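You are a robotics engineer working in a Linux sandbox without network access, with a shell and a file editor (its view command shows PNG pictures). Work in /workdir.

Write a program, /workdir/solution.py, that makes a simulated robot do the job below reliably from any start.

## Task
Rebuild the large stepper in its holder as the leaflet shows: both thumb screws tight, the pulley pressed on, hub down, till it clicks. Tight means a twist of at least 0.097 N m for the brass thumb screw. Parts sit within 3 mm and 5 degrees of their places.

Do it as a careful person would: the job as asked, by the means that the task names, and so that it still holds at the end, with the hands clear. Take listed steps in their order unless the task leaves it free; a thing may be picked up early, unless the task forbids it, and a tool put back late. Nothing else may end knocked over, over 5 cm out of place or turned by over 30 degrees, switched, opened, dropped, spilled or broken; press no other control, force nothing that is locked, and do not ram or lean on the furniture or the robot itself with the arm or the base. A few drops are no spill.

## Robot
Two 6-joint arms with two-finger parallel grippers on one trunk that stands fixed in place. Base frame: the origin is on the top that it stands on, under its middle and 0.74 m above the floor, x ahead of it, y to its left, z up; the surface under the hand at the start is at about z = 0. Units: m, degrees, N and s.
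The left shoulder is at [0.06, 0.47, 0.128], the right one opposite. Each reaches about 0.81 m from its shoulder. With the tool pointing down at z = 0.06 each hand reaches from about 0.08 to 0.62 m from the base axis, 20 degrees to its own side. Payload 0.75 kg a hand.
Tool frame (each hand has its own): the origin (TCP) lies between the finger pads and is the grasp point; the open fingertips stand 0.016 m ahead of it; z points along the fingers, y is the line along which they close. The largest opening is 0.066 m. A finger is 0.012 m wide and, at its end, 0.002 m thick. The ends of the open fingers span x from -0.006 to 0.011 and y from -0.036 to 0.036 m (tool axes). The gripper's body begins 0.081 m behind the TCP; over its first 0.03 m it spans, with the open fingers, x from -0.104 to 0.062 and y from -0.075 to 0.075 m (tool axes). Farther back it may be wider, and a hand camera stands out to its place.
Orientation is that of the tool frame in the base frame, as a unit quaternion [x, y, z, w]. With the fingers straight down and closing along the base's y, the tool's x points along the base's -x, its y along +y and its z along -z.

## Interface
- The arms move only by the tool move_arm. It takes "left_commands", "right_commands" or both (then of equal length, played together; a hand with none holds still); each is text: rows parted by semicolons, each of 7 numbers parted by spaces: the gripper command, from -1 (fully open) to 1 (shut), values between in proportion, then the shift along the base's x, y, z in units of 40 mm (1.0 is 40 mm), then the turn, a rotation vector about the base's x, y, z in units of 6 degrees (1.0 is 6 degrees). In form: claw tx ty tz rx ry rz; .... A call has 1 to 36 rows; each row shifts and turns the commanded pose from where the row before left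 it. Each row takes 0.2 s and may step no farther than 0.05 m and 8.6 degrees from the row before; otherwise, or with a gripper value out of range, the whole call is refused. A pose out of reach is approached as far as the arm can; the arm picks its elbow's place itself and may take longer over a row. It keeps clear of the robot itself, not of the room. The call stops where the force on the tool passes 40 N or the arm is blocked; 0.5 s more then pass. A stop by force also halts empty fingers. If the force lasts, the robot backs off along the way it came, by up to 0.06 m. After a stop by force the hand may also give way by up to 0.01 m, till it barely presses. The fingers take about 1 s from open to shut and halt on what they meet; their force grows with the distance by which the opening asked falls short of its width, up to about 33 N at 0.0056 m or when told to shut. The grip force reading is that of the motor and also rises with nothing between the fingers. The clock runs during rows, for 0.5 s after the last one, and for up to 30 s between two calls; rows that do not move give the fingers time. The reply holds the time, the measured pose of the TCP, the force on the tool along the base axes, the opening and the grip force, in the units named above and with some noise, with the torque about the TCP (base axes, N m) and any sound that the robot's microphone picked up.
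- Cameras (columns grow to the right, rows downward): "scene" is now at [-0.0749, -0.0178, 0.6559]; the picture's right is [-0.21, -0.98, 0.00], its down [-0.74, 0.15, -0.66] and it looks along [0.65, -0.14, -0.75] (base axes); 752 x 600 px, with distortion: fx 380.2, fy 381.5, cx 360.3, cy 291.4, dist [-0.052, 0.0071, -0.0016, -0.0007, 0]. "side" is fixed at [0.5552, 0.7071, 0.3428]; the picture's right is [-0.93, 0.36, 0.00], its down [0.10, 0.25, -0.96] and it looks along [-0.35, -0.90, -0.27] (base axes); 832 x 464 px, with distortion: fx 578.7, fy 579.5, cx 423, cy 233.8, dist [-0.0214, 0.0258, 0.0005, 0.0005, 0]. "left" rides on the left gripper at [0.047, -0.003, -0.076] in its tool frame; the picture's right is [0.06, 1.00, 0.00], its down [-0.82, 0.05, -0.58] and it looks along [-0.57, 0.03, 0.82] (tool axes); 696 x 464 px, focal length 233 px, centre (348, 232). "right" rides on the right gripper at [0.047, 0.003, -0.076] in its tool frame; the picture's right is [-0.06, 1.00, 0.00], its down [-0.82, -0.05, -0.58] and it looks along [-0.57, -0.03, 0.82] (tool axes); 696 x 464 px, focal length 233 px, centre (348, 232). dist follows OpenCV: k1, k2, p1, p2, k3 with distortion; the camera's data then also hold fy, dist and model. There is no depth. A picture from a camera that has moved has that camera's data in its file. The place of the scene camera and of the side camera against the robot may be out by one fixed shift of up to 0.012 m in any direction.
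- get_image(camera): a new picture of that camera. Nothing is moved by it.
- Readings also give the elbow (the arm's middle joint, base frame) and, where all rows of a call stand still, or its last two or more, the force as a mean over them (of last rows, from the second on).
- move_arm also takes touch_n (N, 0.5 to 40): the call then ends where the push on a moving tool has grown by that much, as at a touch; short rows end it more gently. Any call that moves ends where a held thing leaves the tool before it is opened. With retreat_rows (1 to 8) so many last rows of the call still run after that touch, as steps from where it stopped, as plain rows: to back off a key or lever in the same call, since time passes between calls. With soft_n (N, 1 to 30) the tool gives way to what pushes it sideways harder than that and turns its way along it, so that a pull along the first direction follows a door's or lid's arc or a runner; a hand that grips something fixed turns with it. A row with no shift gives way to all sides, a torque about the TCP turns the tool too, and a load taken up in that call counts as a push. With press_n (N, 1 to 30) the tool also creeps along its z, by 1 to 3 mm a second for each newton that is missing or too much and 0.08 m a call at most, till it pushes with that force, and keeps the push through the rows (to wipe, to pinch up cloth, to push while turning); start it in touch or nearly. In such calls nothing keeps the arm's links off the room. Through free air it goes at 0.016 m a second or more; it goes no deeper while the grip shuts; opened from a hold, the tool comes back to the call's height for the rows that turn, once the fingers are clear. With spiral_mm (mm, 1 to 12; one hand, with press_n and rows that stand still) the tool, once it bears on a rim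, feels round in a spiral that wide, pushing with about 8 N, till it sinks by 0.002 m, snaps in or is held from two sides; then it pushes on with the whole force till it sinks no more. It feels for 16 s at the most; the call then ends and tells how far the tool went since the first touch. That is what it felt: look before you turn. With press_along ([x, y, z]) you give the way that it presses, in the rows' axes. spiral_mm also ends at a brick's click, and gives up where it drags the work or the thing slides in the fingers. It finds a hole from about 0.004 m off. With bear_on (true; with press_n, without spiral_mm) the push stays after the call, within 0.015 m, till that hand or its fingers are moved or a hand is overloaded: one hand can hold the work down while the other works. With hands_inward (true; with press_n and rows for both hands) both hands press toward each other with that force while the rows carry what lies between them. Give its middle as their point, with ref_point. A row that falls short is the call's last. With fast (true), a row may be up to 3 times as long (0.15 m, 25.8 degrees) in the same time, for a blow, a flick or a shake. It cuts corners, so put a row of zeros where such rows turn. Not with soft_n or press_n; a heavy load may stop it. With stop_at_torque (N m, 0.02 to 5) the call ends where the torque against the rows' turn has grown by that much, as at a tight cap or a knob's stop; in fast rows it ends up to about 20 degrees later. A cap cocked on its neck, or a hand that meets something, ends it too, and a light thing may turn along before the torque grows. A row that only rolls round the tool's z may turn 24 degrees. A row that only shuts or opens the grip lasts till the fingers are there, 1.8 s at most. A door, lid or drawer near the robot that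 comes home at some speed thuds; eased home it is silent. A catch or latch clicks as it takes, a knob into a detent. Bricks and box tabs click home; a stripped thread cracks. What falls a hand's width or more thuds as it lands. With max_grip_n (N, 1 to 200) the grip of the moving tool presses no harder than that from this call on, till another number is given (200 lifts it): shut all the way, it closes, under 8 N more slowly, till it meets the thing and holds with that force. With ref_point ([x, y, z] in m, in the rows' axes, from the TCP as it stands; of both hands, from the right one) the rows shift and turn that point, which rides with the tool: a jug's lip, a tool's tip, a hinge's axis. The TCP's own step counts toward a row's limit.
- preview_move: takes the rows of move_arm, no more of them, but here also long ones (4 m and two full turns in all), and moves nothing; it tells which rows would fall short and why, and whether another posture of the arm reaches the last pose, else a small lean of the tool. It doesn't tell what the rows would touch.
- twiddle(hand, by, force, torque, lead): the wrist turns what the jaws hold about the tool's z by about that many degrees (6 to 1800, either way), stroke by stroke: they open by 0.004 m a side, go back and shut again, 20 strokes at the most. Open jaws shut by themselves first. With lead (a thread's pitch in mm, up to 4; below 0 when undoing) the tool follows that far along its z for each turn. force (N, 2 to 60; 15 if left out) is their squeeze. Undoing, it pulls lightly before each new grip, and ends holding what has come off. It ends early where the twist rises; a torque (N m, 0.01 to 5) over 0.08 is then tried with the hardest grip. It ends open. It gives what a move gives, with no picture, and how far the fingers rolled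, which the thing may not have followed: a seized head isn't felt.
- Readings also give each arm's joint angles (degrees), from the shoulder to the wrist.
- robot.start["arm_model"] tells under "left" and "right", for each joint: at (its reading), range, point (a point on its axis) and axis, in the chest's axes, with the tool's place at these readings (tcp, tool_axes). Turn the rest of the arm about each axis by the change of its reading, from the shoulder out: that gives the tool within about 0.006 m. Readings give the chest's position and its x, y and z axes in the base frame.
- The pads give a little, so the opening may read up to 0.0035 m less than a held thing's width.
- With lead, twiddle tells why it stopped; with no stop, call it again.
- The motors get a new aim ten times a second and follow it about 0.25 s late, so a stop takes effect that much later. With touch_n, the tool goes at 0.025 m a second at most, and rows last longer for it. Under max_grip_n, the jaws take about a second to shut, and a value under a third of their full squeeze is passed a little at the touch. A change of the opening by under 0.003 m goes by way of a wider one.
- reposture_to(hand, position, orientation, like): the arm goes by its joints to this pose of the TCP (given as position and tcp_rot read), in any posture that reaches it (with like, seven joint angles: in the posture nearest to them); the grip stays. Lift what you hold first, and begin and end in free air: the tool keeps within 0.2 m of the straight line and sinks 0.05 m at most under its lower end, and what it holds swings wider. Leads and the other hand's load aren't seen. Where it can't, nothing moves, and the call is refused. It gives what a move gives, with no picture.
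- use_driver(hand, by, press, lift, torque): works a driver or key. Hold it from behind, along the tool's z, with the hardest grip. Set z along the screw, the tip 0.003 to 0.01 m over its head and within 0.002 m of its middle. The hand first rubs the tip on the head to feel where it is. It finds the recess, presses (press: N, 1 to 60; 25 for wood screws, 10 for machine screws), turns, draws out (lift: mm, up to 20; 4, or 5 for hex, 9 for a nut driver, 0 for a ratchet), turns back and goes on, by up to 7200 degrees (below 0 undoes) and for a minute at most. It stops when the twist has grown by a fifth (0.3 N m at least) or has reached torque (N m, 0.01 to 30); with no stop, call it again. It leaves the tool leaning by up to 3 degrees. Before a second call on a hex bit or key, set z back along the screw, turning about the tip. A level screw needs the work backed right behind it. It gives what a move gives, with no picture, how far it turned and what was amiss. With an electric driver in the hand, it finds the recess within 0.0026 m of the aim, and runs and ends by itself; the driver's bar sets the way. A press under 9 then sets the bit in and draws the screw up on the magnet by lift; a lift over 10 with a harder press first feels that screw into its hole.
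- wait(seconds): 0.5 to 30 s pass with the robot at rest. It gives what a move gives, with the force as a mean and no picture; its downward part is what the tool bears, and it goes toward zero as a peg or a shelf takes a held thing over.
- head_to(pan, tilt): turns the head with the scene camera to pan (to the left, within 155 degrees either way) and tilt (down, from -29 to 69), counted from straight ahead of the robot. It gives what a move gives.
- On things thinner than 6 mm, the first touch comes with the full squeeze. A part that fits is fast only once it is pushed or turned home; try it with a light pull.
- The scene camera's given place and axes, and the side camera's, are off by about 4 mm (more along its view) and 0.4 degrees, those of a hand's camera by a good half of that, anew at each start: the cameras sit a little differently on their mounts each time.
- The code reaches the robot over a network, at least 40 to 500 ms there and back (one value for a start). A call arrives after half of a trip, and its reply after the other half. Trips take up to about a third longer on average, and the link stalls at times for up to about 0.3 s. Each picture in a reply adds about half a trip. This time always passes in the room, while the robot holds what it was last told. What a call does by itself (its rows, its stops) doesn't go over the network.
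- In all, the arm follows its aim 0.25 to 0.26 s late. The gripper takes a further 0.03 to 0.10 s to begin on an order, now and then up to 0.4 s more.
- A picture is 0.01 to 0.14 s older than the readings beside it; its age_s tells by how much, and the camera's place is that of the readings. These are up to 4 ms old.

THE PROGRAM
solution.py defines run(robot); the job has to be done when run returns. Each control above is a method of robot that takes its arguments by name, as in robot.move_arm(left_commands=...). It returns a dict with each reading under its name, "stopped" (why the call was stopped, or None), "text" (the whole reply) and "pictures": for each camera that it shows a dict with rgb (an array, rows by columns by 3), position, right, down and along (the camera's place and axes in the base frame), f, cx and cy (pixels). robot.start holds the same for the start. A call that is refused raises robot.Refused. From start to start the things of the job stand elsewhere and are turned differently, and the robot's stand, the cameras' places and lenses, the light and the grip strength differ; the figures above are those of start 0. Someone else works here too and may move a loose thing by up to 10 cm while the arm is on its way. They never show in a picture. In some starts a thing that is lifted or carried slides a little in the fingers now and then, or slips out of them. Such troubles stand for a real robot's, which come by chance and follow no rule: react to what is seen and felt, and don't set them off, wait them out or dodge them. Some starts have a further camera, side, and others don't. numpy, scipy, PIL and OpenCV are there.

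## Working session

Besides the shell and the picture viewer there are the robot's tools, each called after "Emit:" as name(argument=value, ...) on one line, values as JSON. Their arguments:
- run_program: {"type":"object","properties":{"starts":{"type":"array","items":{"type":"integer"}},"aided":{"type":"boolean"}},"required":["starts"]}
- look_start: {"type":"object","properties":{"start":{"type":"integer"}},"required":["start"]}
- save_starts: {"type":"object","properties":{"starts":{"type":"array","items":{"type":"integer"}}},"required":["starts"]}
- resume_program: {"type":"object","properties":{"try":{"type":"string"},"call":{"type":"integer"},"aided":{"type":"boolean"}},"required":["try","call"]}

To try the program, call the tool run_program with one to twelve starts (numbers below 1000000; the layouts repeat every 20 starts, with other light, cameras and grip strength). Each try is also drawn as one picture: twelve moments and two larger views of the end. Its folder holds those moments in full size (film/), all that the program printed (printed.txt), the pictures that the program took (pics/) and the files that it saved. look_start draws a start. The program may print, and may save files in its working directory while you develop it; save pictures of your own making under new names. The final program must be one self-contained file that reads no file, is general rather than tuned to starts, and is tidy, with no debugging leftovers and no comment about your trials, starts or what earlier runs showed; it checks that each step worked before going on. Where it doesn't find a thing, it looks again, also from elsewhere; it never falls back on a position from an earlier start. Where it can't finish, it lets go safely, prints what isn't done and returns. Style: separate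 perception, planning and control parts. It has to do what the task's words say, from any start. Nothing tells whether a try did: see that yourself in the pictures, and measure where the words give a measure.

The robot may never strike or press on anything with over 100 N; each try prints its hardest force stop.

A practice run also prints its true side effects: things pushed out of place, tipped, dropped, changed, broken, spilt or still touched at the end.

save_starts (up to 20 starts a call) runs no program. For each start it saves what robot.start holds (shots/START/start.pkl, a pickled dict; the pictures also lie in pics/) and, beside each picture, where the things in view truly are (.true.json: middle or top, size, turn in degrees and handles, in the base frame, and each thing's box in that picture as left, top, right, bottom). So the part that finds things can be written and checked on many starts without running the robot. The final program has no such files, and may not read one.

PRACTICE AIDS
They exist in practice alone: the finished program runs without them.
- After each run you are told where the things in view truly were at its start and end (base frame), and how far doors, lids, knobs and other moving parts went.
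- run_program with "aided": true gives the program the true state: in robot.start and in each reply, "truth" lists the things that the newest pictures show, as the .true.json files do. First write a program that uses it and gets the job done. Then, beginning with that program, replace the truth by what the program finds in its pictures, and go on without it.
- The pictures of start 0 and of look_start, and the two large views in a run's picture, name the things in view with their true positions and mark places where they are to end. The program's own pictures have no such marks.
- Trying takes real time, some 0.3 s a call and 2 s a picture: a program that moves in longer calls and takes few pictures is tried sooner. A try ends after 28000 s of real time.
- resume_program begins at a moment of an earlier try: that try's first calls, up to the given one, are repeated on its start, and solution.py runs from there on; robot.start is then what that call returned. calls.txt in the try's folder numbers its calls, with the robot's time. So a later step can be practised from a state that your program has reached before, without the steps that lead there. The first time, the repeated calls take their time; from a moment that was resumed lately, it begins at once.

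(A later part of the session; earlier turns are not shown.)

```bash
cd /workdir && cat src/f_eyes.py src/f_survey.py
```

```text
# =============================================================================
# Perception, part 3: following the things with the hands' cameras
# =============================================================================
FIT_FLOOR = spread(0.15, 0.15)      # no fit is trusted more than this


def merit(fit):
    return fit.support * min(1.0, fit.visible / 20) - 0.004 * fit.surprise ** 2


def locate(view, shape, prior, covariance, screens, moves=(np.eye(4),), round_=False):
    """The best fit of a shape anywhere that the prior allows; moves are leans or slides to search from."""
    corners = np.vstack(shape.skin)
    size = np.linalg.norm(corners, axis=1).max()
    across = np.eye(3) - np.outer(*[unit(prior[:3, :3].T @ prior[:3, 3])] * 2)
    reach = 3 * np.sqrt(np.linalg.eigvalsh(across @ covariance[:3, :3] @ across)[-1])
    spin = 0.0 if round_ else 2.5 * np.sqrt(covariance[5, 5])
    pixel = np.linalg.norm(prior[:3, 3]) / view.focal
    if reach + spin * size < 4 * pixel and len(moves) == 1:
        return fit_edges(view, shape, prior, covariance, screens=screens, reaches=(5, 3, 2.5))
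    step = 5 * pixel / size
    yaws = np.arange(-int(spin / step), int(spin / step) + 1) * step
    found = [search_shifts(view, shape, prior @ move @ turn(Z * yaw), reach, screens) for yaw in yaws for move in moves]
    starts = [prior] + [T for _, T in sorted(found, key=lambda entry: -entry[0])[:2 + len(moves) // 4]]
    return max((fit_edges(view, shape, prior, covariance, start, screens) for start in starts), key=merit)


def evidence(fit):
    """Like merit, but a fit that accounts for more edges counts for more."""
    return fit.visible * (merit(fit) - 0.5)


def guises(thing):
    """How a thing seen from afar may truly rest: its shape and its pose in the believed frame."""
    kind, found = thing.kind, [(thing.shape, np.eye(4))] + thing.guises
    if kind.symmetry:
        return [(shape, T @ turn(Z * quarter * np.pi / 2)) for shape, T in found for quarter in range(4 // kind.symmetry)]
    return found


def wobbles(kind, T, leaning):
    """Moves, in its own frame, to search for a resting thing from. It may lean on the edge of something."""
    if abs(T[2, 2]) < 0.7:
        across = unit(np.cross(Z, T[:3, 2]))
        turns = [Z * yaw + across * pitch for yaw in (0, -7, 7, -14, 14) for pitch in ((-14, -7, 7, 14) if leaning else (0,))]
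    else:
        turns = [lean * np.r_[way, 0] for lean in (12, 24) for way in circle(1, count=8)[1]] if leaning else [0 * Z]
    return [turned_about(T, kind.middle(T), vector * DEG) for vector in turns]


STREAKED = {ROTOR: (69, 83, 3.2, 5), PULLEY: (10.5, 14.5, 9.6, 6)}     # the shaft and the teeth: from, to, radius, half width


def streak_side(view, kind, T, screens):
    """Near 1 if a part's lengthwise streaks show at the right end, near -1 if at the other, 0 if that can't be seen."""
    low, high, radius, half = STREAKED[kind]
    aside, streaks = np.linspace(-half, half, 19)[:, None], []
    for end in T, T @ kind.end_for_end:
        facing = unit(inverse(end)[:3, 3] * [1, 1, 0])
        arc = facing * np.sqrt(np.maximum(radius ** 2 - aside ** 2, 0)) + np.cross(Z, facing) * aside
        points = carry(end, (arc + np.linspace(low, high, 11)[:, None, None] * Z) * MM)
        clear = view.holds(view.project(points[:, 9]), 10)
        for shape, place, margin in [(kind.shape, end, -0.3 * MM), *screens]:
            clear &= ~shape.hides(carry(inverse(place), points[:, 9]), inverse(place)[:3, 3], margin)
        if clear.sum() < 5:
            return 0.0
        steps = np.median(np.diff(view.sample(view.tones[..., 0], view.project(points[clear])), axis=1), axis=0)
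        streaks.append(np.abs(steps - np.median(steps)).sum() + view.faint)
    return (streaks[0] - streaks[1]) / sum(streaks)


class Eyes:
    """Takes pictures with the hands' cameras and brings the belief up to date."""
    CONVINCING = 0.55       # the merit of a fit that is believed anywhere
    PASSABLE = 0.45         # and of one that is believed where the thing was expected

    def __init__(self, robot, belief, things):
        self.robot, self.belief, self.things = robot, belief, things

    def picture(self, hand):
        view = View(self.robot.get_image(camera=hand.name)["pictures"][hand.name])
        hand.note_reading(view.place @ inverse(hand.given_mount))
        return view

    def calibrate_mount(self, view, hand):
        """Finds how the camera sits on the hand from where the fingers show."""
        seen = hand.state("mount").inverse()
        fit = fit_edges(view, fingers_shape(hand.opening), seen.T, self.belief.covariance(seen), reaches=(14, 8, 4, 2.5))
        if fit.support > 0.75:
            self.belief.update(seen, fit.T, fit.information, spread(0.1, 0.05), fit.pull)
        return fit.support > 0.75

    def screens(self, hand, thing):
        """What may hide a thing: the fingers and the things next to it."""
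        to_camera = inverse(hand.camera().T)
        near = [other for other in self.things if other is not thing and other.found
                and (other.parent is hand or np.linalg.norm(other.T[:3, 3] - thing.T[:3, 3]) < 0.12)]
        return [(fingers_shape(hand.opening), to_camera @ hand.T, 0.8 * MM)] + [
            (other.shape, to_camera @ other.T, 0.0 if other.parent or other.kind is HOLDER else 1 * MM)
            for other in near]

    def fit(self, view, hand, thing, doubt=0.0, guise=None, **options):
        shape, label = guise or (thing.shape, np.eye(4))
        seen = hand.camera().inverse() @ thing.estimate() @ label
        return locate(view, shape, seen.T, self.belief.covariance(seen) + FIT_FLOOR + doubt,
                      self.screens(hand, thing), round_=not thing.kind.symmetry, **options)

    def accept(self, hand, thing, fit):
        if merit(fit) < (self.PASSABLE if fit.visible > 40 else self.CONVINCING):
            return False
        self.belief.update(hand.camera().inverse() @ thing.estimate(), fit.T, fit.information, FIT_FLOOR, fit.pull)
        return True

    def measure(self, view, hand, thing):
        """Finds a thing where it should be, unless it shows clearly better a little way off."""
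        fit, moved = self.fit(view, hand, thing), None
        if thing.held:
            searches = ((1.5, 2), 0.95, 0.035, [np.eye(4)]), ((5, 7), 0.7, 0.1, thing.slides())
        else:
            searches = ((4, 5), 0.7, 0.1, [np.eye(4)]),
        for doubt, content, gain, moves in searches:
            if merit(fit) < content and fit.visible > 25:
                wider = self.fit(view, hand, thing, thing.freedom(*doubt), moves=moves)
                if merit(wider) > max(merit(fit) + gain, self.CONVINCING) and wider.visible > 25:
                    fit, moved = wider, doubt
        if moved:
            thing.loosen(*np.array(moved) * max(1.0, fit.surprise / 2))
        return self.accept(hand, thing, fit)

    def look(self, hand, things):
        """One picture. Gives those of the things that it shows."""
        view = self.picture(hand)
        return [thing for thing in things if self.measure(view, hand, thing)]

    def fit_guises(self, view, hand, thing, options):
        """Fits each guise, also leaning if none fits well. Gives each one's fit, guise and doubt, the best first."""
        kind, found = thing.kind, []
        for leaning in False, True:
            for shape, label in options:
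                T = thing.T @ label
                doubt = kind.resting_doubt(T, 4, 8) * (leaning or abs(label[2, 2]) < 0.999)
                fit = self.fit(view, hand, thing, doubt, (shape, label), moves=wobbles(kind, T, leaning))
                found.append((fit, (shape, label), doubt))
            if max(merit(entry[0]) for entry in found) > 0.7:
                break
        return sorted(found, key=lambda entry: -merit(entry[0]))

    def right_way_round(self, view, hand, thing, found):
        """Those fits, or ones with the other end up if the picture says so, and whether it is plain."""
        kind, (fit, (shape, label), _) = thing.kind, found[0]
        if kind in (REAR_CAP, FRONT_CAP):
            turned = self.fit_guises(view, hand, thing, [(shape, T @ kind.end_for_end) for _, T in guises(thing)])
            lead = (evidence(fit) - evidence(turned[0][0])) / max(fit.visible, turned[0][0].visible, 1)
            return found if lead > 0 else turned, abs(lead) > 0.04
        if kind is PULLEY or (kind is ROTOR and not is_upright(thing.T @ label)):
            side = streak_side(view, kind, fit.T, self.screens(hand, thing))
            return found if side > -0.15 else self.fit_guises(view, hand, thing, [(shape, label @ kind.end_for_end)]), abs(side) > 0.3
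        return found, True

    def identify(self, hand, thing, margin):
        """The first close look: which way round does the thing rest? Any other way has to fit worse by the margin."""
        view, kind = self.picture(hand), thing.kind
        found, plain = self.right_way_round(view, hand, thing, self.fit_guises(view, hand, thing, guises(thing)))
        fit, (shape, label), doubt = found[0]
        rivals = [other for other, _, _ in found if merit(other) > merit(fit) - margin and not kind.alike(other.T, fit.T)]
        if merit(fit) < self.CONVINCING or (margin and (rivals or not plain)):
            return False
        thing.shape = shape
        thing.relabel(label)
        self.belief.loosen(thing, doubt)
        thing.identified = self.accept(hand, thing, fit)
        return True

    def assume_level(self, thing):
        """If a thing seems to stand level, on the table or on a board, it does."""
        T = thing.T
        sigma = np.sqrt(np.diag(self.belief.covariance(thing.estimate())))
        if tilt_of(T) < 2 * DEG + 2 * sigma[3:5].max() < 7 * DEG:
            level = standing(*T[:3, 3], yaw_of(T))
            self.belief.update(thing.estimate(), level, np.diag([0, 0, 0, 1, 1, 0]) / (0.25 * DEG) ** 2)


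# =============================================================================
# Perception, part 4: finding the things anywhere on the table
# =============================================================================
# Against the table top's colour: brightness, red over blue, green over both; then how far each varies.
PAINTS = {"table": ((-0.05, 0.0, 0.0), (0.35, 0.045, 0.02)), "wood": ((0.05, 0.46, 0.02), (0.35, 0.12, 0.025)),
          "paper": ((0.32, 0.23, -0.02), (0.12, 0.04, 0.02)), "silver": ((0.1, 0.15, -0.045), (0.3, 0.045, 0.02)),
          "steel": ((-0.5, 0.13, -0.045), (0.3, 0.06, 0.025)), "black": ((-1.2, 0.15, -0.04), (0.3, 0.2, 0.06)),
          "copper": ((-0.85, 0.6, -0.05), (0.35, 0.2, 0.05)), "orange": ((-0.2, 1.1, -0.03), (0.35, 0.25, 0.05)),
          "brass": ((-0.3, 1.05, 0.19), (0.5, 0.3, 0.07)), "blue": ((-0.7, -0.75, -0.06), (0.5, 0.25, 0.06))}
RUDDY, BRIGHT, DULL = ("copper", "orange"), ("silver", "paper", "steel"), ("steel", "black", "silver")


def patch(radii, heights):
    return np.array([(*point, z) for z in heights for radius in radii for point in circle(radius, count=12)[0]]) * MM


def frame_patch():
    points = rectangle(65.4, 65.4, count=8)[0]
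    return np.c_[points, np.full(len(points), 15.5)][(points[:, 1] > -32) | (np.abs(points[:, 0]) > 13)] * MM


# Points of each kind, the paints that show there and their usual share. A kind is spotted by its first entry.
COATS = {HOLDER: [(frame_patch(), RUDDY, 0.8), (patch([3], [14]) - Y * 32.7 * MM, DULL, 0.8)],
         STATOR: [(patch([19, 22], [37]), RUDDY, 0.35), (patch([11, 24], [20, 38]), RUDDY + ("black",), 0.8)],
         REAR_CAP: [(patch([12, 24], [15]), BRIGHT, 0.9)],
         FRONT_CAP: [(patch([12, 24], [17]), BRIGHT, 0.9)],
         ROTOR: [(patch([5, 11], [17, 29, 41]), DULL, 0.9)],
         SCREW: [(patch([2, 4], [70, 76]), ("brass",), 0.7)],
         PULLEY: [(patch([3, 7], [6, 14]), ("blue",), 0.8)]}


@dataclass
class Leaflet:
    """The leaflet leans back from its foot. T lies in the middle of the foot, with x pointing back."""
    T: np.ndarray
    WIDTH, LEAN = 0.43, 36 * DEG

    def clearance(self, points):
        behind, aside, height = np.moveaxis(carry(inverse(self.T), points), -1, 0)
        return np.maximum(height * np.sin(self.LEAN) - behind * np.cos(self.LEAN), np.abs(aside) - self.WIDTH / 2 - 0.02)


class Chart:
    """The paints in a picture, which can be looked up at any place over the table."""
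    CELL = 3 * MM
    GRID = np.stack(np.meshgrid(np.arange(0.06, 0.68, CELL), np.arange(-0.46, 0.46, CELL), 0.0, indexing="ij"), axis=-1)[:, :, 0]

    def __init__(self, view, camera):
        self.view, self.to_camera = view, inverse(camera)
        red, green, blue = np.moveaxis(np.log(cv2.GaussianBlur(view.rgb, (0, 0), 0.7) + 8), 2, 0)
        tones = np.dstack([(red + green + blue) / 3, red - blue, green - (red + blue) / 2])
        pixels = self.pixels(self.GRID[:140:2, 20:-20:2])
        top = view.sample(tones, pixels)[view.holds(pixels)]
        top = top[top[:, 0] > np.percentile(top[:, 0], 90) - 0.6]
        tones -= np.median(top[top[:, 1] < np.percentile(top[:, 1], 15) + 0.07], axis=0)
        odds = {name: (1 + (((tones - np.float32(mean)) / np.float32(deviation)) ** 2).sum(axis=2) / 6) ** -4.5
                for name, (mean, deviation) in PAINTS.items()}
        total = sum(odds.values()) + 1e-6
        self.tones, self.paints = tones, {name: value / total for name, value in odds.items()}

    def pixels(self, points):
        return self.view.project(carry(self.to_camera, points))

    def share(self, paints, points):
        """How much of these paints shows at a grid of points."""
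        pixels = self.pixels(points)
        return sum(self.view.sample(self.paints[name], pixels) for name in paints) * self.view.holds(pixels, 0)

    def coat(self, kind, T):
        """How well the paints fit a kind at that pose, from 0 to 1."""
        return np.prod([min(1.0, self.share(paints, carry(T, points)[None]).mean() / usual) ** 0.5
                        for points, paints, usual in COATS[kind]])

    def explain(self, shape, T, paints):
        """Fades a thing's paints where it stands, so that they aren't taken for something else."""
        covered = np.zeros(self.view.size[::-1], np.uint8)
        for corners in shape.skin:
            outline = np.round(np.clip(self.pixels(carry(T, corners)), -4000, 4000)).astype(np.int32)
            cv2.fillConvexPoly(covered, cv2.convexHull(outline), 1)
        for name in set(paints):
            self.paints[name][cv2.dilate(covered, np.ones((3, 3))) > 0] *= 0.3

    def fade_unchanged(self, earlier):
        """Fades all paints where an earlier chart of the same view looks the same."""
        near = np.ones((3, 3))
        change = np.maximum(self.tones - cv2.dilate(earlier.tones, near), cv2.erode(earlier.tones, near) - self.tones).max(axis=2)
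        changed = cv2.dilate(np.clip(change / 0.1 - 0.6, 0, 1), np.ones((5, 5)))
        for paint in self.paints.values():
            paint *= 0.35 + 0.65 * changed

    def spots(self, kind, height, allowed):
        """Where, at that height, the kind's paint shows, the most marked place first."""
        grid, size = self.GRID + Z * height, 2 * int(kind.girth * 0.45 * MM / self.CELL) + 1
        shown = self.share(COATS[kind][0][1], grid)
        score = cv2.blur(shown, (size, size)) - 0.75 * cv2.blur(shown, (2 * size + 3, 2 * size + 3))
        peaks = (score >= cv2.dilate(score, np.ones((size + 4, size + 4)))) & (score > 0.05) & allowed
        return grid[peaks][np.argsort(-score[peaks])]

    def leaflet(self):
        """The longest straight line with paper behind it and none before it."""
        best = (-np.inf,)
        for yaw in np.arange(-20, 20.1, 1.5) * DEG:
            T = standing(0.37, 0, 0, yaw) @ pose(-X * 0.37)
            paper = self.share(("paper", "silver"), carry(T, self.GRID + X * 0.1))
            step = cv2.filter2D(paper, -1, np.r_[-np.ones(5), 0, np.ones(5)][:, None] / 5)
            row = int(np.argmax(step.sum(axis=1)))
            if step[row].sum() > best[0]:
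                best = step[row].sum(), T, row, paper[row:row + 20].max(axis=0, initial=0) * (step[row] > 0.3)
        length, T, row, shown = best
        covered = np.convolve(shown > 0.4, np.ones(int(Leaflet.WIDTH / self.CELL)), "same")
        middle = self.GRID[row, covered > covered.max() - 1.5].mean(axis=0)
        return Leaflet(T @ pose(middle + X * 0.1)) if length * self.CELL > 0.12 else None

    def free_places(self, allowed):
        """Places on the bare table or a bare board, each with the room round it."""
        places = []
        for paint, height in ("table", 0.0), ("wood", BOARD_HEIGHT):
            grid = self.GRID + Z * height
            bare = (cv2.blur(self.share((paint,), grid), (3, 3)) > 0.5) & allowed
            room = cv2.distanceTransform(np.pad(bare, 1).astype(np.uint8), cv2.DIST_L2, 5)[1:-1, 1:-1] * self.CELL
            places += [entry for entry in zip(grid[::12, ::12].reshape(-1, 3), room[::12, ::12].ravel()) if entry[1] > 0.025]
        return places

    def clutter(self, height=0.09):
        """The upper corners of whatever large stands beside the work."""
        covered = (self.share(("table", "wood"), self.GRID) < 0.3) & (np.abs(self.GRID[..., 1]) > 0.385)
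        outlines = cv2.findContours(covered.astype(np.uint8), cv2.RETR_EXTERNAL, cv2.CHAIN_APPROX_SIMPLE)[0]
        return [self.GRID[outline[:, 0, 1], outline[:, 0, 0]] + Z * height for outline in outlines
                if cv2.contourArea(outline) * self.CELL ** 2 > 15e-4]


@dataclass
class Sighting:
    kind: Kind
    shape: Shape
    T: np.ndarray
    support: float          # by the picture's edges
    score: float = 0.0      # with its paints and earlier disappointments weighed in

    @property
    def middle(self):
        return self.kind.middle(self.T)

    def near(self, point, distance):
        return np.linalg.norm((self.middle - point)[:2]) < distance


def sightings(chart, kind, allowed, screens, strayed):
    """Every place in a picture where a kind might stand or lie. One that has strayed is looked for more widely."""
    view, camera, found = chart.view, inverse(chart.to_camera), []
    reach = min(16.0, 0.35 * kind.girth) * MM
    for tipped in (0.0,) if kind is HOLDER or (kind.symmetry and not strayed) else (0.0, np.pi / 2):
        shape = SLEEVED_SCREW if kind is SCREW and not tipped else kind.shape
        yaws = np.arange(0, 360, 12) if tipped else np.arange(0, 360 // kind.symmetry, 8) if kind.symmetry else np.zeros(1)
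        height = carry(kind.on_table((0, 0), 0, tipped), COATS[kind][0][0])[:, 2].mean()
        for spot in chart.spots(kind, height, allowed)[:9 if strayed else 5]:
            priors = [kind.on_table(spot, yaw * DEG, tipped) for yaw in yaws]
            tried = [(*search_shifts(view, shape, chart.to_camera @ prior, reach, screens, 1.0 + 0.5 * bool(kind.symmetry)), prior)
                     for prior in priors]
            tried.sort(key=lambda entry: -entry[0] - 0.5 * chart.coat(kind, camera @ entry[1]))
            for _, start, prior in tried[:6 if tipped else 3]:
                fit = fit_edges(view, shape, chart.to_camera @ prior, kind.resting_doubt(prior, 12, 8), start, screens, (3, 2.5))
                usual = 0.85 if tipped else 1.0
                found.append(Sighting(kind, shape, camera @ fit.T, usual * (fit.support - 0.004 * fit.surprise ** 2)))
    return found


class Survey:
    """Finds roughly where the loose things are, in pictures of the whole table."""
    SURE, LIKELY = 0.62, 0.35       # the scores that replace a belief, and that start one
    ORDER = (HOLDER, STATOR, REAR_CAP, FRONT_CAP, PULLEY, SCREW, ROTOR)

    def __init__(self, robot, belief, things):
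        self.robot, self.belief, self.things = robot, belief, things
        self.leaflet, self.places, self.clutter, self.refuted = None, [], [], []
        self.pan, self.first_charts = None, {}
        belief.put("head", np.eye(4), spread(7, 0.4))     # the scene camera's error

    def allowed(self):
        """The cells of a chart that the arms can work at."""
        x, y, _ = np.moveaxis(Chart.GRID, -1, 0)
        return ((x > 0.08) & (x < 0.62) & (np.abs(y) < 0.43) & (np.hypot(x - 0.06, np.abs(y) - 0.47) > 0.15)
                & (self.leaflet.clearance(Chart.GRID) > 0))

    def from_head(self, pan):
        """One picture of the scene camera. It has to show the leaflet, which bounds the work."""
        if pan != self.pan:
            self.robot.head_to(pan=pan, tilt=58)
            self.belief.loosen("head", spread(1.5, 0.1))
            self.pan = pan
        view = View(self.robot.get_image(camera="scene")["pictures"]["scene"])
        camera = self.belief.exact(view.place) @ self.belief.get("head")
        chart = Chart(view, camera.T)
        self.leaflet = self.leaflet or chart.leaflet()
        if self.leaflet:
            self.places, self.clutter = chart.free_places(self.allowed()), chart.clutter()
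            self.search(chart, camera, [], self.first_charts.get(pan))
            self.first_charts.setdefault(pan, chart)

    def from_hand(self, view, hand):
        chart, fingers = Chart(view, hand.camera().T), fingers_shape(hand.opening)
        chart.explain(fingers, hand.T, PAINTS)
        self.search(chart, hand.camera(), [(fingers, chart.to_camera @ hand.T, 0.8 * MM)])

    def refute(self, thing):
        """A close look didn't show the thing where it was believed to be."""
        self.refuted.append((thing.kind, thing.middle))
        thing.lose()

    def search(self, chart, camera, screens, earlier=None):
        """Goes through the things, the known and the plain ones first. Each explains its part of the picture."""
        def explain(thing):
            paints = [name for _, names, _ in COATS[thing.kind] for name in names] + list(DULL) * (thing.kind is not PULLEY)
            chart.explain(thing.shape, thing.T, RUDDY if thing.kind is HOLDER and strayed else paints)
            placed.append(thing)

        def seen(kind):
            if kind not in cache:
                cache[kind] = sightings(chart, kind, self.allowed(), screens, kind in strayed)
            return self.ranked(cache[kind], chart, placed)
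        placed, cache = [], {}
        sought = sorted((thing for thing in self.things if not (thing.identified or thing.parent)),
                        key=lambda thing: (thing.kind is not HOLDER and not thing.found, self.ORDER.index(thing.kind)))
        strayed = [thing.kind for thing in sought if thing.strayed and not thing.found]
        for thing in self.things:
            if thing not in sought:
                explain(thing)
        for thing in sought:
            if earlier and thing.strayed and not thing.found:
                chart.fade_unchanged(earlier)
                earlier = None
            found = seen(thing.kind)
            if thing.kind is REAR_CAP and any(other.kind is FRONT_CAP and other not in placed for other in sought):
                alike = seen(FRONT_CAP)
                found.sort(key=lambda mine: -mine.score - max([other.score for other in alike if not other.near(mine.middle, 0.04)],
                                                              default=0.0))
            if found and found[0].score > (self.SURE if thing.found else self.LIKELY):
                self.take(thing, found, camera)
            if thing.found:
                explain(thing)

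    def ranked(self, found, chart, placed):
        """Those of the sightings whose place is still free, the likeliest first."""
        for sighting in found:
            letdowns = sum(kind is sighting.kind and sighting.near(point, 0.015) for kind, point in self.refuted)
            sighting.score = sighting.support * chart.coat(sighting.kind, sighting.T) * 0.75 ** letdowns
        return sorted((sighting for sighting in found
                       if not any(sighting.near(other.middle, 0.35 * (other.kind.girth + sighting.kind.girth) * MM)
                                  for other in placed if not (other.kind is HOLDER or other.held))),
                      key=lambda sighting: -sighting.score)

    def take(self, thing, found, camera):
        """Believes the first sighting. For a round part, those of its other ways to rest there are kept as guises."""
        kind, best, T = thing.kind, found[0], found[0].T
        lying = tilt_of(T) > 45 * DEG
        prior = kind.on_table(best.middle, np.arctan2(T[1, 2], T[0, 2]) if lying else yaw_of(T), lying * np.pi / 2)
        thing.shape = best.shape
        thing.set_loose(prior, kind.resting_doubt(prior, 60, 30 if kind.symmetry or lying else 0.1))
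        sight = unit(T[:3, :3].T @ (best.middle - camera.T[:3, 3]))
        error = spread(1.5, 1.0 if kind is HOLDER else (8, 8, 3) if kind.symmetry else (4, 4, 90))
        error[:3, :3] += np.outer(sight, sight) * (40 * MM) ** 2
        middle = pose(Z * kind.waist * MM)
        self.belief.update(camera.inverse() @ thing.estimate() @ middle, inverse(camera.T) @ T @ middle, np.linalg.inv(error))
        others = [best]
        for other in found if not kind.symmetry else ():
            distinct = all(angle_between(other.T[:3, 2], known.T[:3, 2]) > 30 * DEG for known in others)
            if distinct and other.near(best.middle, kind.height * MM) and other.score > 0.6 * best.score:
                others.append(other)
        thing.guises = [(other.shape, inverse(T) @ other.T) for other in others[1:4]]
```

```bash
cd /workdir && cat src/g_planning.py src/h_control.py src/c_kinematics.py
```

```text
# =============================================================================
# Planning: which hand takes a part and how, and the ways between
# =============================================================================
TRAVEL_HEIGHT = 0.128       # above the upright screws and the finished motor
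ARRIVAL = 18                # mm; how far above its first gate a part arrives
PAD_MIDDLE = 3.0            # mm; along the tool's x
STEEPEST = 57 * DEG         # the most that the tool is tilted
TWIST_OPENING = 25 * MM     # clear of a screw's head and of the shaft beside it
TRUNK = np.c_[circle(0.045, count=8)[0], np.full(8, 0.6)]


def tool_pose(heading, tilt):
    """The fingers point down, or by tilt towards the heading; the camera is then on the under side."""
    return turn(Z * heading) @ turn(Y * (np.pi - tilt))


def slant(T):
    """How far a tool pose is from pointing down."""
    return np.pi - tilt_of(T)


def raised(T, height):
    return pose(Z * height) @ T


@dataclass(eq=False)
class Grip:
    """A way to hold a part, in the part's frame."""
    T: np.ndarray           # the tool's pose
    touch: np.ndarray       # the point between the fingertips
    width: float

    @property
    def approach_opening(self):
        return min(FULL_OPENING, self.width + 20 * MM)


def release_opening(width):
    return min(FULL_OPENING, width + 9 * MM)


def top_grip(kind, heading, tilt):
    """Takes an upright part with the fingertips as low as they may go."""
    T = tool_pose(heading, tilt)
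    low, high = kind.grip
    tip = np.array([PAD_MIDDLE, 0, FINGERTIP])
    sag = carry(T, tip)[2] - carry(T, finger_section(0, 1, 0))[:, 2].min()
    touch = tip - Z * min(3.0, (high - low) / 3)
    return Grip(pose((Z * (low + sag - carry(T, tip)[2]) - carry(T, touch) * [1, 1, 0]) * MM) @ T, Z * low * MM, kind.width * MM)


def waist_grip(kind, heading, tilt):
    """Takes a part round its middle, however it lies."""
    pad = np.array([PAD_MIDDLE, 0, FINGERTIP - np.clip(min(kind.girth, kind.height) / 5, 3, 6)])
    return Grip(pose(Z * kind.waist * MM) @ tool_pose(heading, tilt) @ pose(-pad * MM), Z * kind.waist * MM, kind.girth * MM)


def end_grip(heading, side):
    """Takes a lying rotor by its bearings' outer faces, which stay free when it has rolled against something."""
    middle, pad = Z * ROTOR_LENGTH / 2 * MM, np.array([PAD_MIDDLE, 0, FINGERTIP + 7])
    return Grip(pose(middle) @ tool_pose(heading, np.pi / 2) @ turn(Z * side * np.pi / 2) @ pose(-pad * MM), middle, ROTOR_LENGTH * MM)


def twist_grip(heading, tilt, roll):
    """Takes a thumb screw's head halfway between the pads' middle and the axis that the wrist rolls about."""
    low = SCREW.grip[0]
    T = pose(Z * (low + 3) * MM) @ tool_pose(heading, tilt) @ turn(Z * roll) @ pose(np.array([-PAD_MIDDLE / 2, 0, 3 - FINGERTIP]) * MM)
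    return Grip(T, Z * low * MM, SCREW.width * MM)


def grips(kind, T):
    """The ways to take a part that rests at T."""
    headings = np.array((90, 270) if kind is REAR_CAP else range(0, 360, 90 if kind.symmetry else 20)) * DEG    # never on the plug
    if is_upright(T):
        return [top_grip(kind, heading, tilt * DEG) for heading in headings for tilt in (-15, 0, 10, 20, 30, 38, 45)]
    if not kind.symmetry and quarters_tipped(T) == 1:
        headings = np.arctan2(T[2, 1], T[2, 0]) + np.array([0, np.pi])
    found = [waist_grip(kind, heading, tilt * DEG) for heading in headings for tilt in range(-180, 180, 5)]
    if kind is ROTOR:
        found += [end_grip(heading * DEG, side) for heading in range(0, 360, 10) for side in (1, -1)]
    return [grip for grip in found if slant(T @ grip.T) < STEEPEST]


@functools.lru_cache(maxsize=32)
def gripper_points(opening):
    """Points all over the fingers, and over the gripper's body up to the wrist, in the tool's frame."""
    fingers = np.vstack([finger_section(opening, side, back) for side in (1, -1) for back in (0, 6, 14, 24, 36, 50, 64)])
    across = np.linspace(-75, 75, 11)
    front = [(x, y, -81) for x in np.linspace(-104, 62, 12) for y in across]
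    sides = [(x, y, z) for x in (-104, 62) for y in across for z in (-96, -111)]
    wrist = [(*point, z) for point in circle(45, count=8)[0] for z in (-150, -200)]
    return fingers * MM, np.array(front + sides + wrist) * MM


class Obstacles:
    """The table's things as outlines with heights, and the leaflet as a slope."""

    def __init__(self, bodies, leaflet):
        """bodies: the corners of each convex body, and how far they may be off."""
        self.leaflet = leaflet
        self.columns = [(ConvexHull(corners[:, :2]).equations, corners[:, 2].max(), doubt) for corners, doubt in bodies]
        self.boxes = np.array([np.r_[corners[:, :2].min(axis=0), corners.max(axis=0)] for corners, _ in bodies])

    def clearance(self, points, matters=0.03):
        """How far the points keep from everything, up to the distance that matters."""
        low, high = points.min(axis=0) - matters, points.max(axis=0) + matters
        near = (self.boxes[:, :2] < high[:2]).all(axis=1) & (self.boxes[:, 2:] > low).all(axis=1)
        gaps = [np.maximum((points[:, :2] @ sides[:, :2].T + sides[:, 2]).max(axis=1) - doubt, points[:, 2] - top).min()
                for sides, top, doubt in itertools.compress(self.columns, near)]
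        return min(gaps + [matters, self.leaflet.clearance(points).min()])


def strain(hand, T):
    """How near a pose brings the arm to its limits: 0 is easy, infinite is out of the question."""
    _, shoulder, elbow, forearm, pitch, roll = hand.angles_for(T) / DEG
    bend = elbow - hand.linkage.crank / DEG
    margins = np.array([(bend - 14) / 36, (shoulder + 24) / 10, (67 - shoulder) / 6, (80 - abs(forearm)) / 35,
                        (pitch - 15) / 20, (121 - pitch) / 8, (166 - abs(roll)) / 20])
    return np.inf if margins.min() < 0 else float((np.clip(1 - margins, 0, 1) ** 2).sum() * 3 + abs(roll) / 1200)


def crowding(obstacles, T, opening):
    """The same for how near the gripper comes to other things, and its body to the boards."""
    fingers, body = (carry(T, group) for group in gripper_points(opening))
    fingers, body = obstacles.clearance(fingers) / MM, min(obstacles.clearance(body), body[:, 2].min() - BOARD_HEIGHT) / MM
    if fingers < 0.5 or body < 5:
        return np.inf
    return 2 * np.clip(1 - fingers / 8, 0, 1) ** 2 + 3 * np.clip(1 - body / 25, 0, 1) ** 2


def pose_cost(hand, T, rise, obstacles, opening):
    """The cost of coming down to a tool pose from rise above it."""
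    cost = strain(hand, T) if slant(T) < STEEPEST else np.inf
    cost = cost if cost == np.inf else max(cost, strain(hand, raised(T, rise)))
    camera_over = T[2, 0] > 0.1
    return cost if cost == np.inf else cost + crowding(obstacles, T, opening) + slant(T) ** 2 + 0.25 * camera_over


def overhang(shape, T, tool):
    """How far a tool pose has to rise for the fingertips to be level with the top of a shape."""
    return carry(T, np.vstack(shape.skin))[:, 2].max() - carry(tool, gripper_points(0.0)[0])[:, 2].min()


@dataclass
class Plan:
    cost: float
    hand: Hand
    grip: Grip


def cheapest(options, cost=lambda option: option.cost):
    return min((option for option in options if cost(option) < np.inf), key=cost, default=None)


class Planner:
    """Finds ways for one part, from where it rests to its seat or to a better place on the table."""
    DETOUR = 8.0        # the cost of handling it once more

    def __init__(self, hands, kind, seat, obstacles, places):
        self.hands, self.kind, self.seat, self.obstacles, self.places = hands, kind, seat, obstacles, places
        self.settings = {}

    def takings(self, T, options):
        """Every hand and grip that can take it from T, the easiest first."""
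        plans = [Plan(pose_cost(hand, T @ grip.T, overhang(self.kind.shape, T, T @ grip.T) + 0.03, self.obstacles,
                                grip.approach_opening), hand, grip) for hand in self.hands for grip in options]
        return sorted((plan for plan in plans if plan.cost < np.inf), key=lambda plan: plan.cost)

    def setting(self, hand, hold, width):
        """The cost of setting it on its seat with the tool at hold in its frame, and its best turn there."""
        kind = self.kind
        options = [(pose_cost(hand, self.seat @ turn(Z * yaw) @ hold, (kind.gates[0] + ARRIVAL) * MM, self.obstacles,
                              release_opening(width)), yaw)
                   for yaw in np.arange(0, 360, 360 // kind.symmetry if kind.symmetry else 15) * DEG]
        return min(options)

    def transfer(self, T):
        """The easiest way to take it from T straight to its seat, or None. Only a screw goes there from lying."""
        def total(plan):
            key = (plan.hand, *np.round(plan.grip.T[:3] if self.kind.symmetry else plan.grip.T[2:3], 3).ravel())
            if key not in self.settings:
                self.settings[key] = self.setting(plan.hand, plan.grip.T, plan.grip.width)[0]
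            return Plan(plan.cost + self.settings[key], plan.hand, plan.grip)
        options = [grip for grip in grips(self.kind, T) if slant(grip.T) < STEEPEST] if is_upright(T) or self.kind is SCREW else []
        return cheapest(map(total, self.takings(T, options)))

    def rests(self, hold, quarters):
        """Its poses on a floor, tipped by so many quarter turns, that the tool at hold in its frame can give it."""
        kind, by_ends = self.kind, abs(hold[2, 1]) > 0.7
        if quarters not in {SCREW: (1,), ROTOR: (0, 1)}.get(kind, (0, 1, 2)):
            return []
        heading = np.arctan2(hold[1, 2], hold[0, 2]) if by_ends else np.arctan2(-hold[0, 1], hold[1, 1])
        heading -= wrap(heading, np.pi / 2) * bool(kind.symmetry)
        found = [pose(X * np.sin(tipped) * (kind.waist - kind.height / 2) * MM) @ kind.rest(tipped) @ turn(-Z * heading)
                 for tipped in ((np.pi / 2, -np.pi / 2) if quarters == 1 else (quarters * np.pi / 2,))]
        return [rest for rest in found
                if slant(rest @ hold) < STEEPEST and carry(rest @ hold, gripper_points(0.0)[1])[:, 2].min() > 8 * MM
                and not (kind is REAR_CAP and rest[2, 1] > 0.5)]     # not on its plug

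    def outlook(self, T):
        """What is left to do once it rests at T."""
        quarters = quarters_tipped(T)
        if not quarters or self.kind is SCREW:
            plan = self.transfer(T)
            return plan.cost if plan else np.inf
        plans = self.takings(T, [grip for grip in grips(self.kind, T)[::2] if self.rests(grip.T, quarters - 1)])
        return plans[0].cost + quarters * self.DETOUR if plans else np.inf

    def free_places(self, lying, count):
        """Places with room for it, near the seat but not too near, and apart from each other."""
        radius = (np.hypot(self.kind.girth, self.kind.height if lying else self.kind.girth) / 2 + 13) * MM
        chosen = []
        for point, room in sorted(self.places, key=lambda place: np.linalg.norm(place[0] - self.seat[:3, 3])):
            if (room > radius and self.obstacles.clearance(point[None], 0.1) > radius
                    and all(np.linalg.norm(point - other) > 0.06 for other in chosen)):
                chosen.append(point)
        return chosen[:count]

    def puttings(self, hand, hold, width, quarters):
        """The poses on the table that it can be given with this hold, each with its cost, the easiest first."""
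        options = []
        for rest, point in itertools.product(self.rests(hold, quarters), self.free_places(quarters == 1, 12)):
            goals = [standing(*point, yaw * DEG) @ rest for yaw in range(0, 360, 30)]
            costs = [(pose_cost(hand, goal @ hold, 0.06, self.obstacles, release_opening(width)), goal) for goal in goals]
            options += costs if quarters else [min(costs, key=lambda option: option[0])]
        return sorted((option for option in options if option[0] < np.inf), key=lambda option: option[0])

    def putting(self, hand, hold, width, ways=(0, 1, 2)):
        """The best of those poses, as near upright as can be done, with the cost of all that follows. Or None."""
        for quarters in ways:
            options = self.puttings(hand, hold, width, quarters)[:(5, 60, 20)[quarters]]
            best = cheapest([(cost + self.outlook(goal), goal) for cost, goal in options], lambda option: option[0])
            if best:
                return best
        return None

    def relay(self, T):
        """The easiest way to take it from T to a place where it rests better, or None."""
        takings = self.takings(T, grips(self.kind, T))
        for quarters in range(quarters_tipped(T) + 1):
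            able = sorted((plan for plan in takings if self.rests(plan.grip.T, quarters)),
                          key=lambda plan: plan.cost + (slant(plan.grip.T) - quarters * np.pi / 2) ** 2)
            tried = ((plan, self.putting(plan.hand, plan.grip.T, plan.grip.width, [quarters])) for plan in able[:20])
            found = (Plan(plan.cost + putting[0], plan.hand, plan.grip) for plan, putting in tried if putting)
            best = cheapest(itertools.islice(found, 3 if quarters else 8))
            if best:
                return best
        return None


def plan_twist(hands, screw, obstacles):
    """The hand that turns a screw, and its heading and tilt in the screw's frame: as upright as the reach allows."""
    options = []
    for hand, tilt in itertools.product(hands, np.arange(0, 16, 2) * DEG):
        heading = np.arctan2(*(screw.T[:3, 3] - hand.linkage.shoulder)[1::-1]) - yaw_of(screw.T)
        cost = pose_cost(hand, screw.T @ twist_grip(heading, tilt, 0.0).T, 0.0, obstacles, TWIST_OPENING)
        options.append((cost + (tilt / (6 * DEG)) ** 2, hand, heading, tilt))
    return cheapest(options, lambda option: option[0])


def plan_viewpoint(hand, point, distance, obstacles, swings, oblique):
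    """An easy tool pose with the point that far ahead of the fingers, and its cost. oblique: it should show the sides."""
    bearing = np.arctan2(*(point - hand.linkage.shoulder)[1::-1])
    options = []
    for swung, tilt in itertools.product(np.array(swings) * DEG, np.array([0, 12, 24, 36, 46]) * DEG):
        T = pose(point) @ tool_pose(bearing + swung, tilt) @ pose((-0.02, 0, -distance))
        options.append((pose_cost(hand, T, 0.0, obstacles, FULL_OPENING) + 0.1 * swung ** 2
                        + oblique * (tilt / (12 * DEG) - 3) ** 2, T))
    return min(options, key=lambda option: option[0])[::-1]


def within_reach(linkage, T):
    """The pose, drawn level towards the shoulder if the arm would be stretched."""
    wrist = T[:3, 3] - T[:3, 2] * linkage.hand - linkage.shoulder
    farthest = np.sqrt(max((0.98 * (linkage.upper + linkage.fore)) ** 2 - wrist[2] ** 2, 0.01))
    level = wrist * [1, 1, 0]
    return pose(-unit(level) * max(0.0, np.linalg.norm(level) - farthest)) @ T


def plan_route(hand, goal, load):
    """Tool poses from over here to over the goal, above everything. load is points in the tool's frame."""
    start, linkage = hand.T, hand.linkage
    points = np.vstack([*gripper_points(hand.opening), *load])
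    first, last = hand.angles, hand.angles_for(goal)
    wrists = [T[:3, 3] - T[:3, 2] * linkage.hand for T in (start, goal)]
    count = int(max(np.abs(last - first).max() / (10 * DEG), np.linalg.norm(wrists[1] - wrists[0]) / 0.04)) + 2
    route = []
    for share in np.linspace(0, 1, count):
        T = hand.pose_for(first + share * (last - first))
        T[:3, 3] = wrists[0] + share * (wrists[1] - wrists[0]) + T[:3, 2] * linkage.hand
        route.append(within_reach(linkage, raised(T, max(0.0, TRAVEL_HEIGHT - carry(T, points)[:, 2].min()))))
    return route


# =============================================================================
# Control: moving a soft arm to where it is wanted
# =============================================================================
class Trouble(Exception):
    """A step didn't work."""


def claw_for(opening):
    return float(np.clip(1 - 2 * opening / FULL_OPENING, -1, 1))


class Slack:
    """A Kalman filter for how far the joints come to rest behind their aim."""
    AIM, CENTRE, FRICTION, SAG = (slice(k, k + 6) for k in (0, 6, 12, 18))
    GIVE = np.array([0, 2.2, 1.6, 3.3, 3.3, 0]) * DEG       # for each kg of load and m of lever

    def __init__(self, linkage):
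        self.linkage, self.load = linkage, 0.0
        self.state = np.r_[np.zeros(12), 0.25, 0.68, 0.4, 0.09, 0.08, 0.25, 0, 1.9, 1.5, 1.8, 1.8, 0] * DEG
        self.P = np.diag(np.r_[np.zeros(6), np.full(6, 0.08), 0.04, 0.1, 0.06, 0.03, 0.03, 0.04, 0, 0.3, 0.4, 0.8, 0.8, 0] * DEG) ** 2

    def terms(self, angles, heading):
        """The lag as a matrix on the state, and the part of it that the load adds."""
        axes, jacobian = self.linkage.forward(angles)[:3, :3], self.linkage.jacobian(angles)
        lever = axes[2] @ jacobian[:3]
        by_aim = -np.linalg.pinv(jacobian, 1e-3) @ np.block([[axes.T, np.zeros((3, 3))], [np.zeros((3, 3)), np.eye(3)]])
        return np.hstack([by_aim, np.eye(6), np.diag(heading), np.diag(lever)]), self.load * self.GIVE * lever

    def lag(self, angles, heading):
        """heading: the way that each joint turned last, or zero for one that is to stay without creeping."""
        matrix, by_load = self.terms(angles, heading)
        return matrix @ self.state + by_load

    def doubt_aim(self):
        self.P[self.AIM], self.P[:, self.AIM] = 0, 0
        self.P[self.AIM, self.AIM] = spread((4, 4, 8), 1)

    def drift(self, amount):
        self.P[self.AIM, self.AIM] += spread(0.03, 0.01)
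        self.P[self.CENTRE, self.CENTRE] += np.eye(6) * amount ** 2

    def learn(self, angles, heading, lag, moved):
        """Takes in the lag of the joints that moved. Gives how far the robot's aim lies from the one kept here."""
        matrix, by_load = self.terms(angles, heading)
        matrix, surprise = matrix[moved], (lag - by_load - matrix @ self.state)[moved]
        noise = matrix[:, self.AIM] @ spread(0.8, 0.08) @ matrix[:, self.AIM].T + np.eye(len(matrix)) * (0.08 * DEG) ** 2
        expected = matrix @ self.P @ matrix.T + noise
        expected *= max(1.0, surprise @ np.linalg.solve(expected, surprise) / 16)
        gain = self.P @ matrix.T @ np.linalg.inv(expected)
        self.state += gain @ surprise
        self.P -= gain @ matrix @ self.P
        offset, self.state[self.AIM] = self.state[self.AIM].copy(), 0
        return offset


class Arm:
    """Drives one hand. Rows are steps from the robot's last aim, so that aim is kept here."""
    MOST_ROWS = 36
    GRID = 0.1 * MM         # the robot keeps its aim to this
    DEAD = 0.05 * DEG       # a joint is left alone for less than this
    STICKY = np.array([0.25, 0.1, 0.25, 0, 0, 0]) * DEG     # and a large one for less than this, if others can make up
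    FEEL = 5 * DEG
    CARE = 1 / np.r_[0.3 * MM, 0.3 * MM, 2 * MM, 0.7 * DEG, 0.7 * DEG, 0.3 * DEG]

    def __init__(self, robot, hand):
        self.robot, self.hand, self.linkage = robot, hand, hand.linkage
        self.claw = -1.0
        self.slack = Slack(self.linkage)
        self.reply, self.heard = robot.start, ""
        self.guess_aim()

    def reading(self, what):
        return np.asarray(self.reply[f"{self.hand.name}_{what}"])

    def guess_aim(self):
        self.aim = self.linkage.forward(self.hand.angles + self.slack.lag(self.hand.angles, np.zeros(6)))
        self.slack.doubt_aim()

    def note(self, reply):
        self.reply = reply
        self.heard += " ".join(line for line in reply["text"].splitlines() if line.startswith("heard"))
        self.hand.note_reading(read_pose(reply, self.hand.name))
        self.hand.opening = float(self.reading("opening"))
        return reply

    def send(self, aims, still=0):
        """Plays aims as rows, as many as each needs, and then rows that stand still."""
        rows = []
        for aim in aims:
            start = self.aim
            count = int(max(np.linalg.norm((aim - start)[:3, 3]) / 0.048,
                            np.linalg.norm(rotation_vector(aim @ inverse(start))) / (8.4 * DEG))) + 1
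            for share in np.arange(1, count + 1) / count:
                goal = blend(start, aim, share)
                shift = np.round((goal - self.aim)[:3, 3] / self.GRID) * self.GRID
                rows.append(np.r_[shift / 0.04, rotation_vector(goal @ inverse(self.aim)) / (6 * DEG)])
                self.aim = pose(self.aim[:3, 3] + shift, goal[:3, :3])
        self.play(rows + [np.zeros(6)] * still)

    def play(self, rows, **options):
        for part in np.array_split(rows, (len(rows) - 1) // self.MOST_ROWS + 1):
            text = "; ".join(" ".join(f"{value:.5f}" for value in (self.claw, *row)) for row in part)
            reply = self.note(self.robot.move_arm(**{self.hand.name + "_commands": text}, **options))
            if reply["stopped"] or "out of reach" in reply["text"]:
                self.guess_aim()
            if reply["stopped"]:
                raise Trouble(f"the {self.hand.name} arm was stopped: {reply['stopped']}")

    def follow_angles(self, targets, still=1, free=True):
        """Takes the joints through angles, aiming past each by its slack. free: nothing is being touched."""
        start = passed = self.hand.angles
        heading, stretch, doubled, aims = np.zeros(6), np.zeros(6), np.zeros(6, bool), []
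        for target in targets:
            step = np.where(np.abs(target - passed) > self.DEAD, target - passed, 0)
            back = step * heading < 0
            stretch, doubled = np.where(back, 0, stretch) + np.abs(step), doubled | back
            heading, passed = np.where(step, np.sign(step), heading), passed + step
            aims.append(self.linkage.forward(passed + self.slack.lag(passed, heading)))
        self.send(aims, still)
        self.slack.drift(0.02 * DEG + 0.002 * np.linalg.norm(self.hand.angles - start))
        moved = stretch > np.where(doubled, 2.0, 0.4) * DEG
        if free and moved.any():
            offset = self.slack.learn(self.hand.angles, heading, self.linkage.solve(self.aim) - self.hand.angles, moved)
            self.aim = pose(offset[:3]) @ self.aim @ turn(offset[3:])

    def paced(self, corners, step):
        """Joint angles along straight lines through true poses, at most step apart and closer at the ends."""
        lengths = [max(np.linalg.norm((B - A)[:3, 3]) / step, np.linalg.norm(rotation_vector(B @ inverse(A))) / (7.5 * DEG), 1e-6)
                   for A, B in zip(corners, corners[1:])]
        marks = np.r_[0, np.cumsum(lengths)]
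        paces = np.ones(int(np.ceil(marks[-1])))
        if len(paces) > 2 and step > 5 * MM:
            paces = np.r_[0.4, paces[1:], 0.5, 0.25]
        places = np.interp(np.cumsum(paces) / paces.sum() * marks[-1], marks, np.arange(len(corners)))
        numbers = np.minimum(places.astype(int), len(corners) - 2)
        return [self.hand.angles_for(blend(corners[k], corners[k + 1], place - k)) for k, place in zip(numbers, places)]

    def travel(self, goal, load=()):
        """Up, across and down, with a pause before each change of way so that the joints catch up."""
        route = plan_route(self.hand, goal, load)
        up, across = self.paced([self.hand.T, route[0]], 0.025), self.paced(route, 0.04)
        self.follow_angles(up + across + across[-1:] * 2 + self.paced([route[-1], goal], 0.025), still=2)

    def move(self, goal, step=0.01, **options):
        self.follow_angles(self.paced([self.hand.T, goal], step), **options)

    def bring(self, work, goal, step=0.008, **options):
        """Brings work, a frame that rides with the tool, to the goal. The wrist makes up for joints that stay."""
        hand = self.hand
        riding = inverse(hand.T) @ work
        target = hand.angles_for(goal @ inverse(riding))
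        stays = np.abs(target - hand.angles) < self.STICKY
        motion = self.CARE[:, None] * (adjoint(inverse(riding)) @ self.linkage.jacobian(target))
        target[~stays] += np.linalg.lstsq(motion[:, ~stays], motion[:, stays] @ (target - hand.angles)[stays], rcond=None)[0]
        target[stays] = hand.angles[stays]
        self.move(hand.pose_for(target), step, **options)

    def relax(self):
        """Stays where it is and stops pushing."""
        self.follow_angles([self.hand.angles], still=0)

    def set_opening(self, opening, squeeze=200):
        self.claw = claw_for(opening)
        self.play([np.zeros(6)], max_grip_n=squeeze)

    def roll(self, angle):
        """Turns the last joint alone."""
        count = int(np.ceil(abs(angle) / (23 * DEG)))
        self.aim = self.aim @ turn(Z * angle)
        self.play([np.r_[0, 0, 0, self.aim[:3, 2] * angle / count / (6 * DEG)]] * count)

    def feel(self):
        """One short roll. Gives the torque that it took (N m), the joint's own friction included."""
        self.roll(self.FEEL)
        return -float(self.reading("wrist_torque") @ self.hand.T[:3, 2])


# =============================================================================
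# Kinematics. Joints: base, shoulder, elbow, forearm roll, wrist pitch, wrist roll.
# =============================================================================
class Linkage:
    """One arm's links, taken from the robot's own model. Both arms count their turns alike."""

    def __init__(self, model, chest):
        points = np.array(model["point"])
        self.shoulder = points[1] + chest
        upper, fore = points[3] - points[1], points[5] - points[3]
        self.upper, self.fore = np.linalg.norm(upper), np.linalg.norm(fore)
        self.hand = np.linalg.norm(np.array(model["tcp"]) - points[5])
        outward = unit(fore * [1, 1, 0])
        self.crank = np.arctan2(upper @ outward, upper[2]) - model["at"][1] * DEG
        self.limits = np.array(model["range"])[[0, 1, 3, 4, 5, 6]] * DEG

    def frames(self, q):
        """The tool's pose, each joint's axis and a point on each."""
        base = turn(Z * q[0])[:3, :3]
        lean = q[1] + self.crank
        elbow = self.shoulder + base @ np.array([np.sin(lean), 0, np.cos(lean)]) * self.upper
        fore = base @ (turn(Y * (q[1] + q[2])) @ turn(Z * q[3]))[:3, :3]
        wrist = elbow + fore[:, 2] * self.fore
        tool = fore @ (turn(Y * q[4]) @ turn(Z * q[5]))[:3, :3]
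        axes = np.array([Z, base[:, 1], base[:, 1], fore[:, 2], fore[:, 1], tool[:, 2]])
        points = np.array([self.shoulder, self.shoulder, elbow, wrist, wrist, wrist])
        return pose(wrist + tool[:, 2] * self.hand, tool), axes, points

    def forward(self, q):
        return self.frames(q)[0]

    def jacobian(self, q):
        """The tool's twist, in its own frame, for a turn of each joint."""
        T, axes, points = self.frames(q)
        return np.hstack([np.cross(axes, T[:3, 3] - points) @ T[:3, :3], axes @ T[:3, :3]]).T

    def solve(self, T):
        """Joint angles for a pose with the elbow up and the wrist bent down. Out of reach: the arm stretched."""
        x, y, z = T[:3, 3] - T[:3, 2] * self.hand - self.shoulder
        heading, out = np.arctan2(y, x), np.hypot(x, y)
        cosine = (out ** 2 + z ** 2 - self.upper ** 2 - self.fore ** 2) / (2 * self.upper * self.fore)
        bend = np.arccos(np.clip(cosine, -1, 1))
        lean = np.arctan2(out, z) - np.arctan2(self.fore * np.sin(bend), self.upper + self.fore * np.cos(bend))
        W = (turn(Z * heading) @ turn(Y * (lean + bend)))[:3, :3].T @ T[:3, :3]
        return np.array([heading, lean - self.crank, bend + self.crank, np.arctan2(W[1, 2], W[0, 2]),
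                         np.arccos(np.clip(W[2, 2], -1, 1)), np.arctan2(W[2, 1], -W[2, 0])])
```

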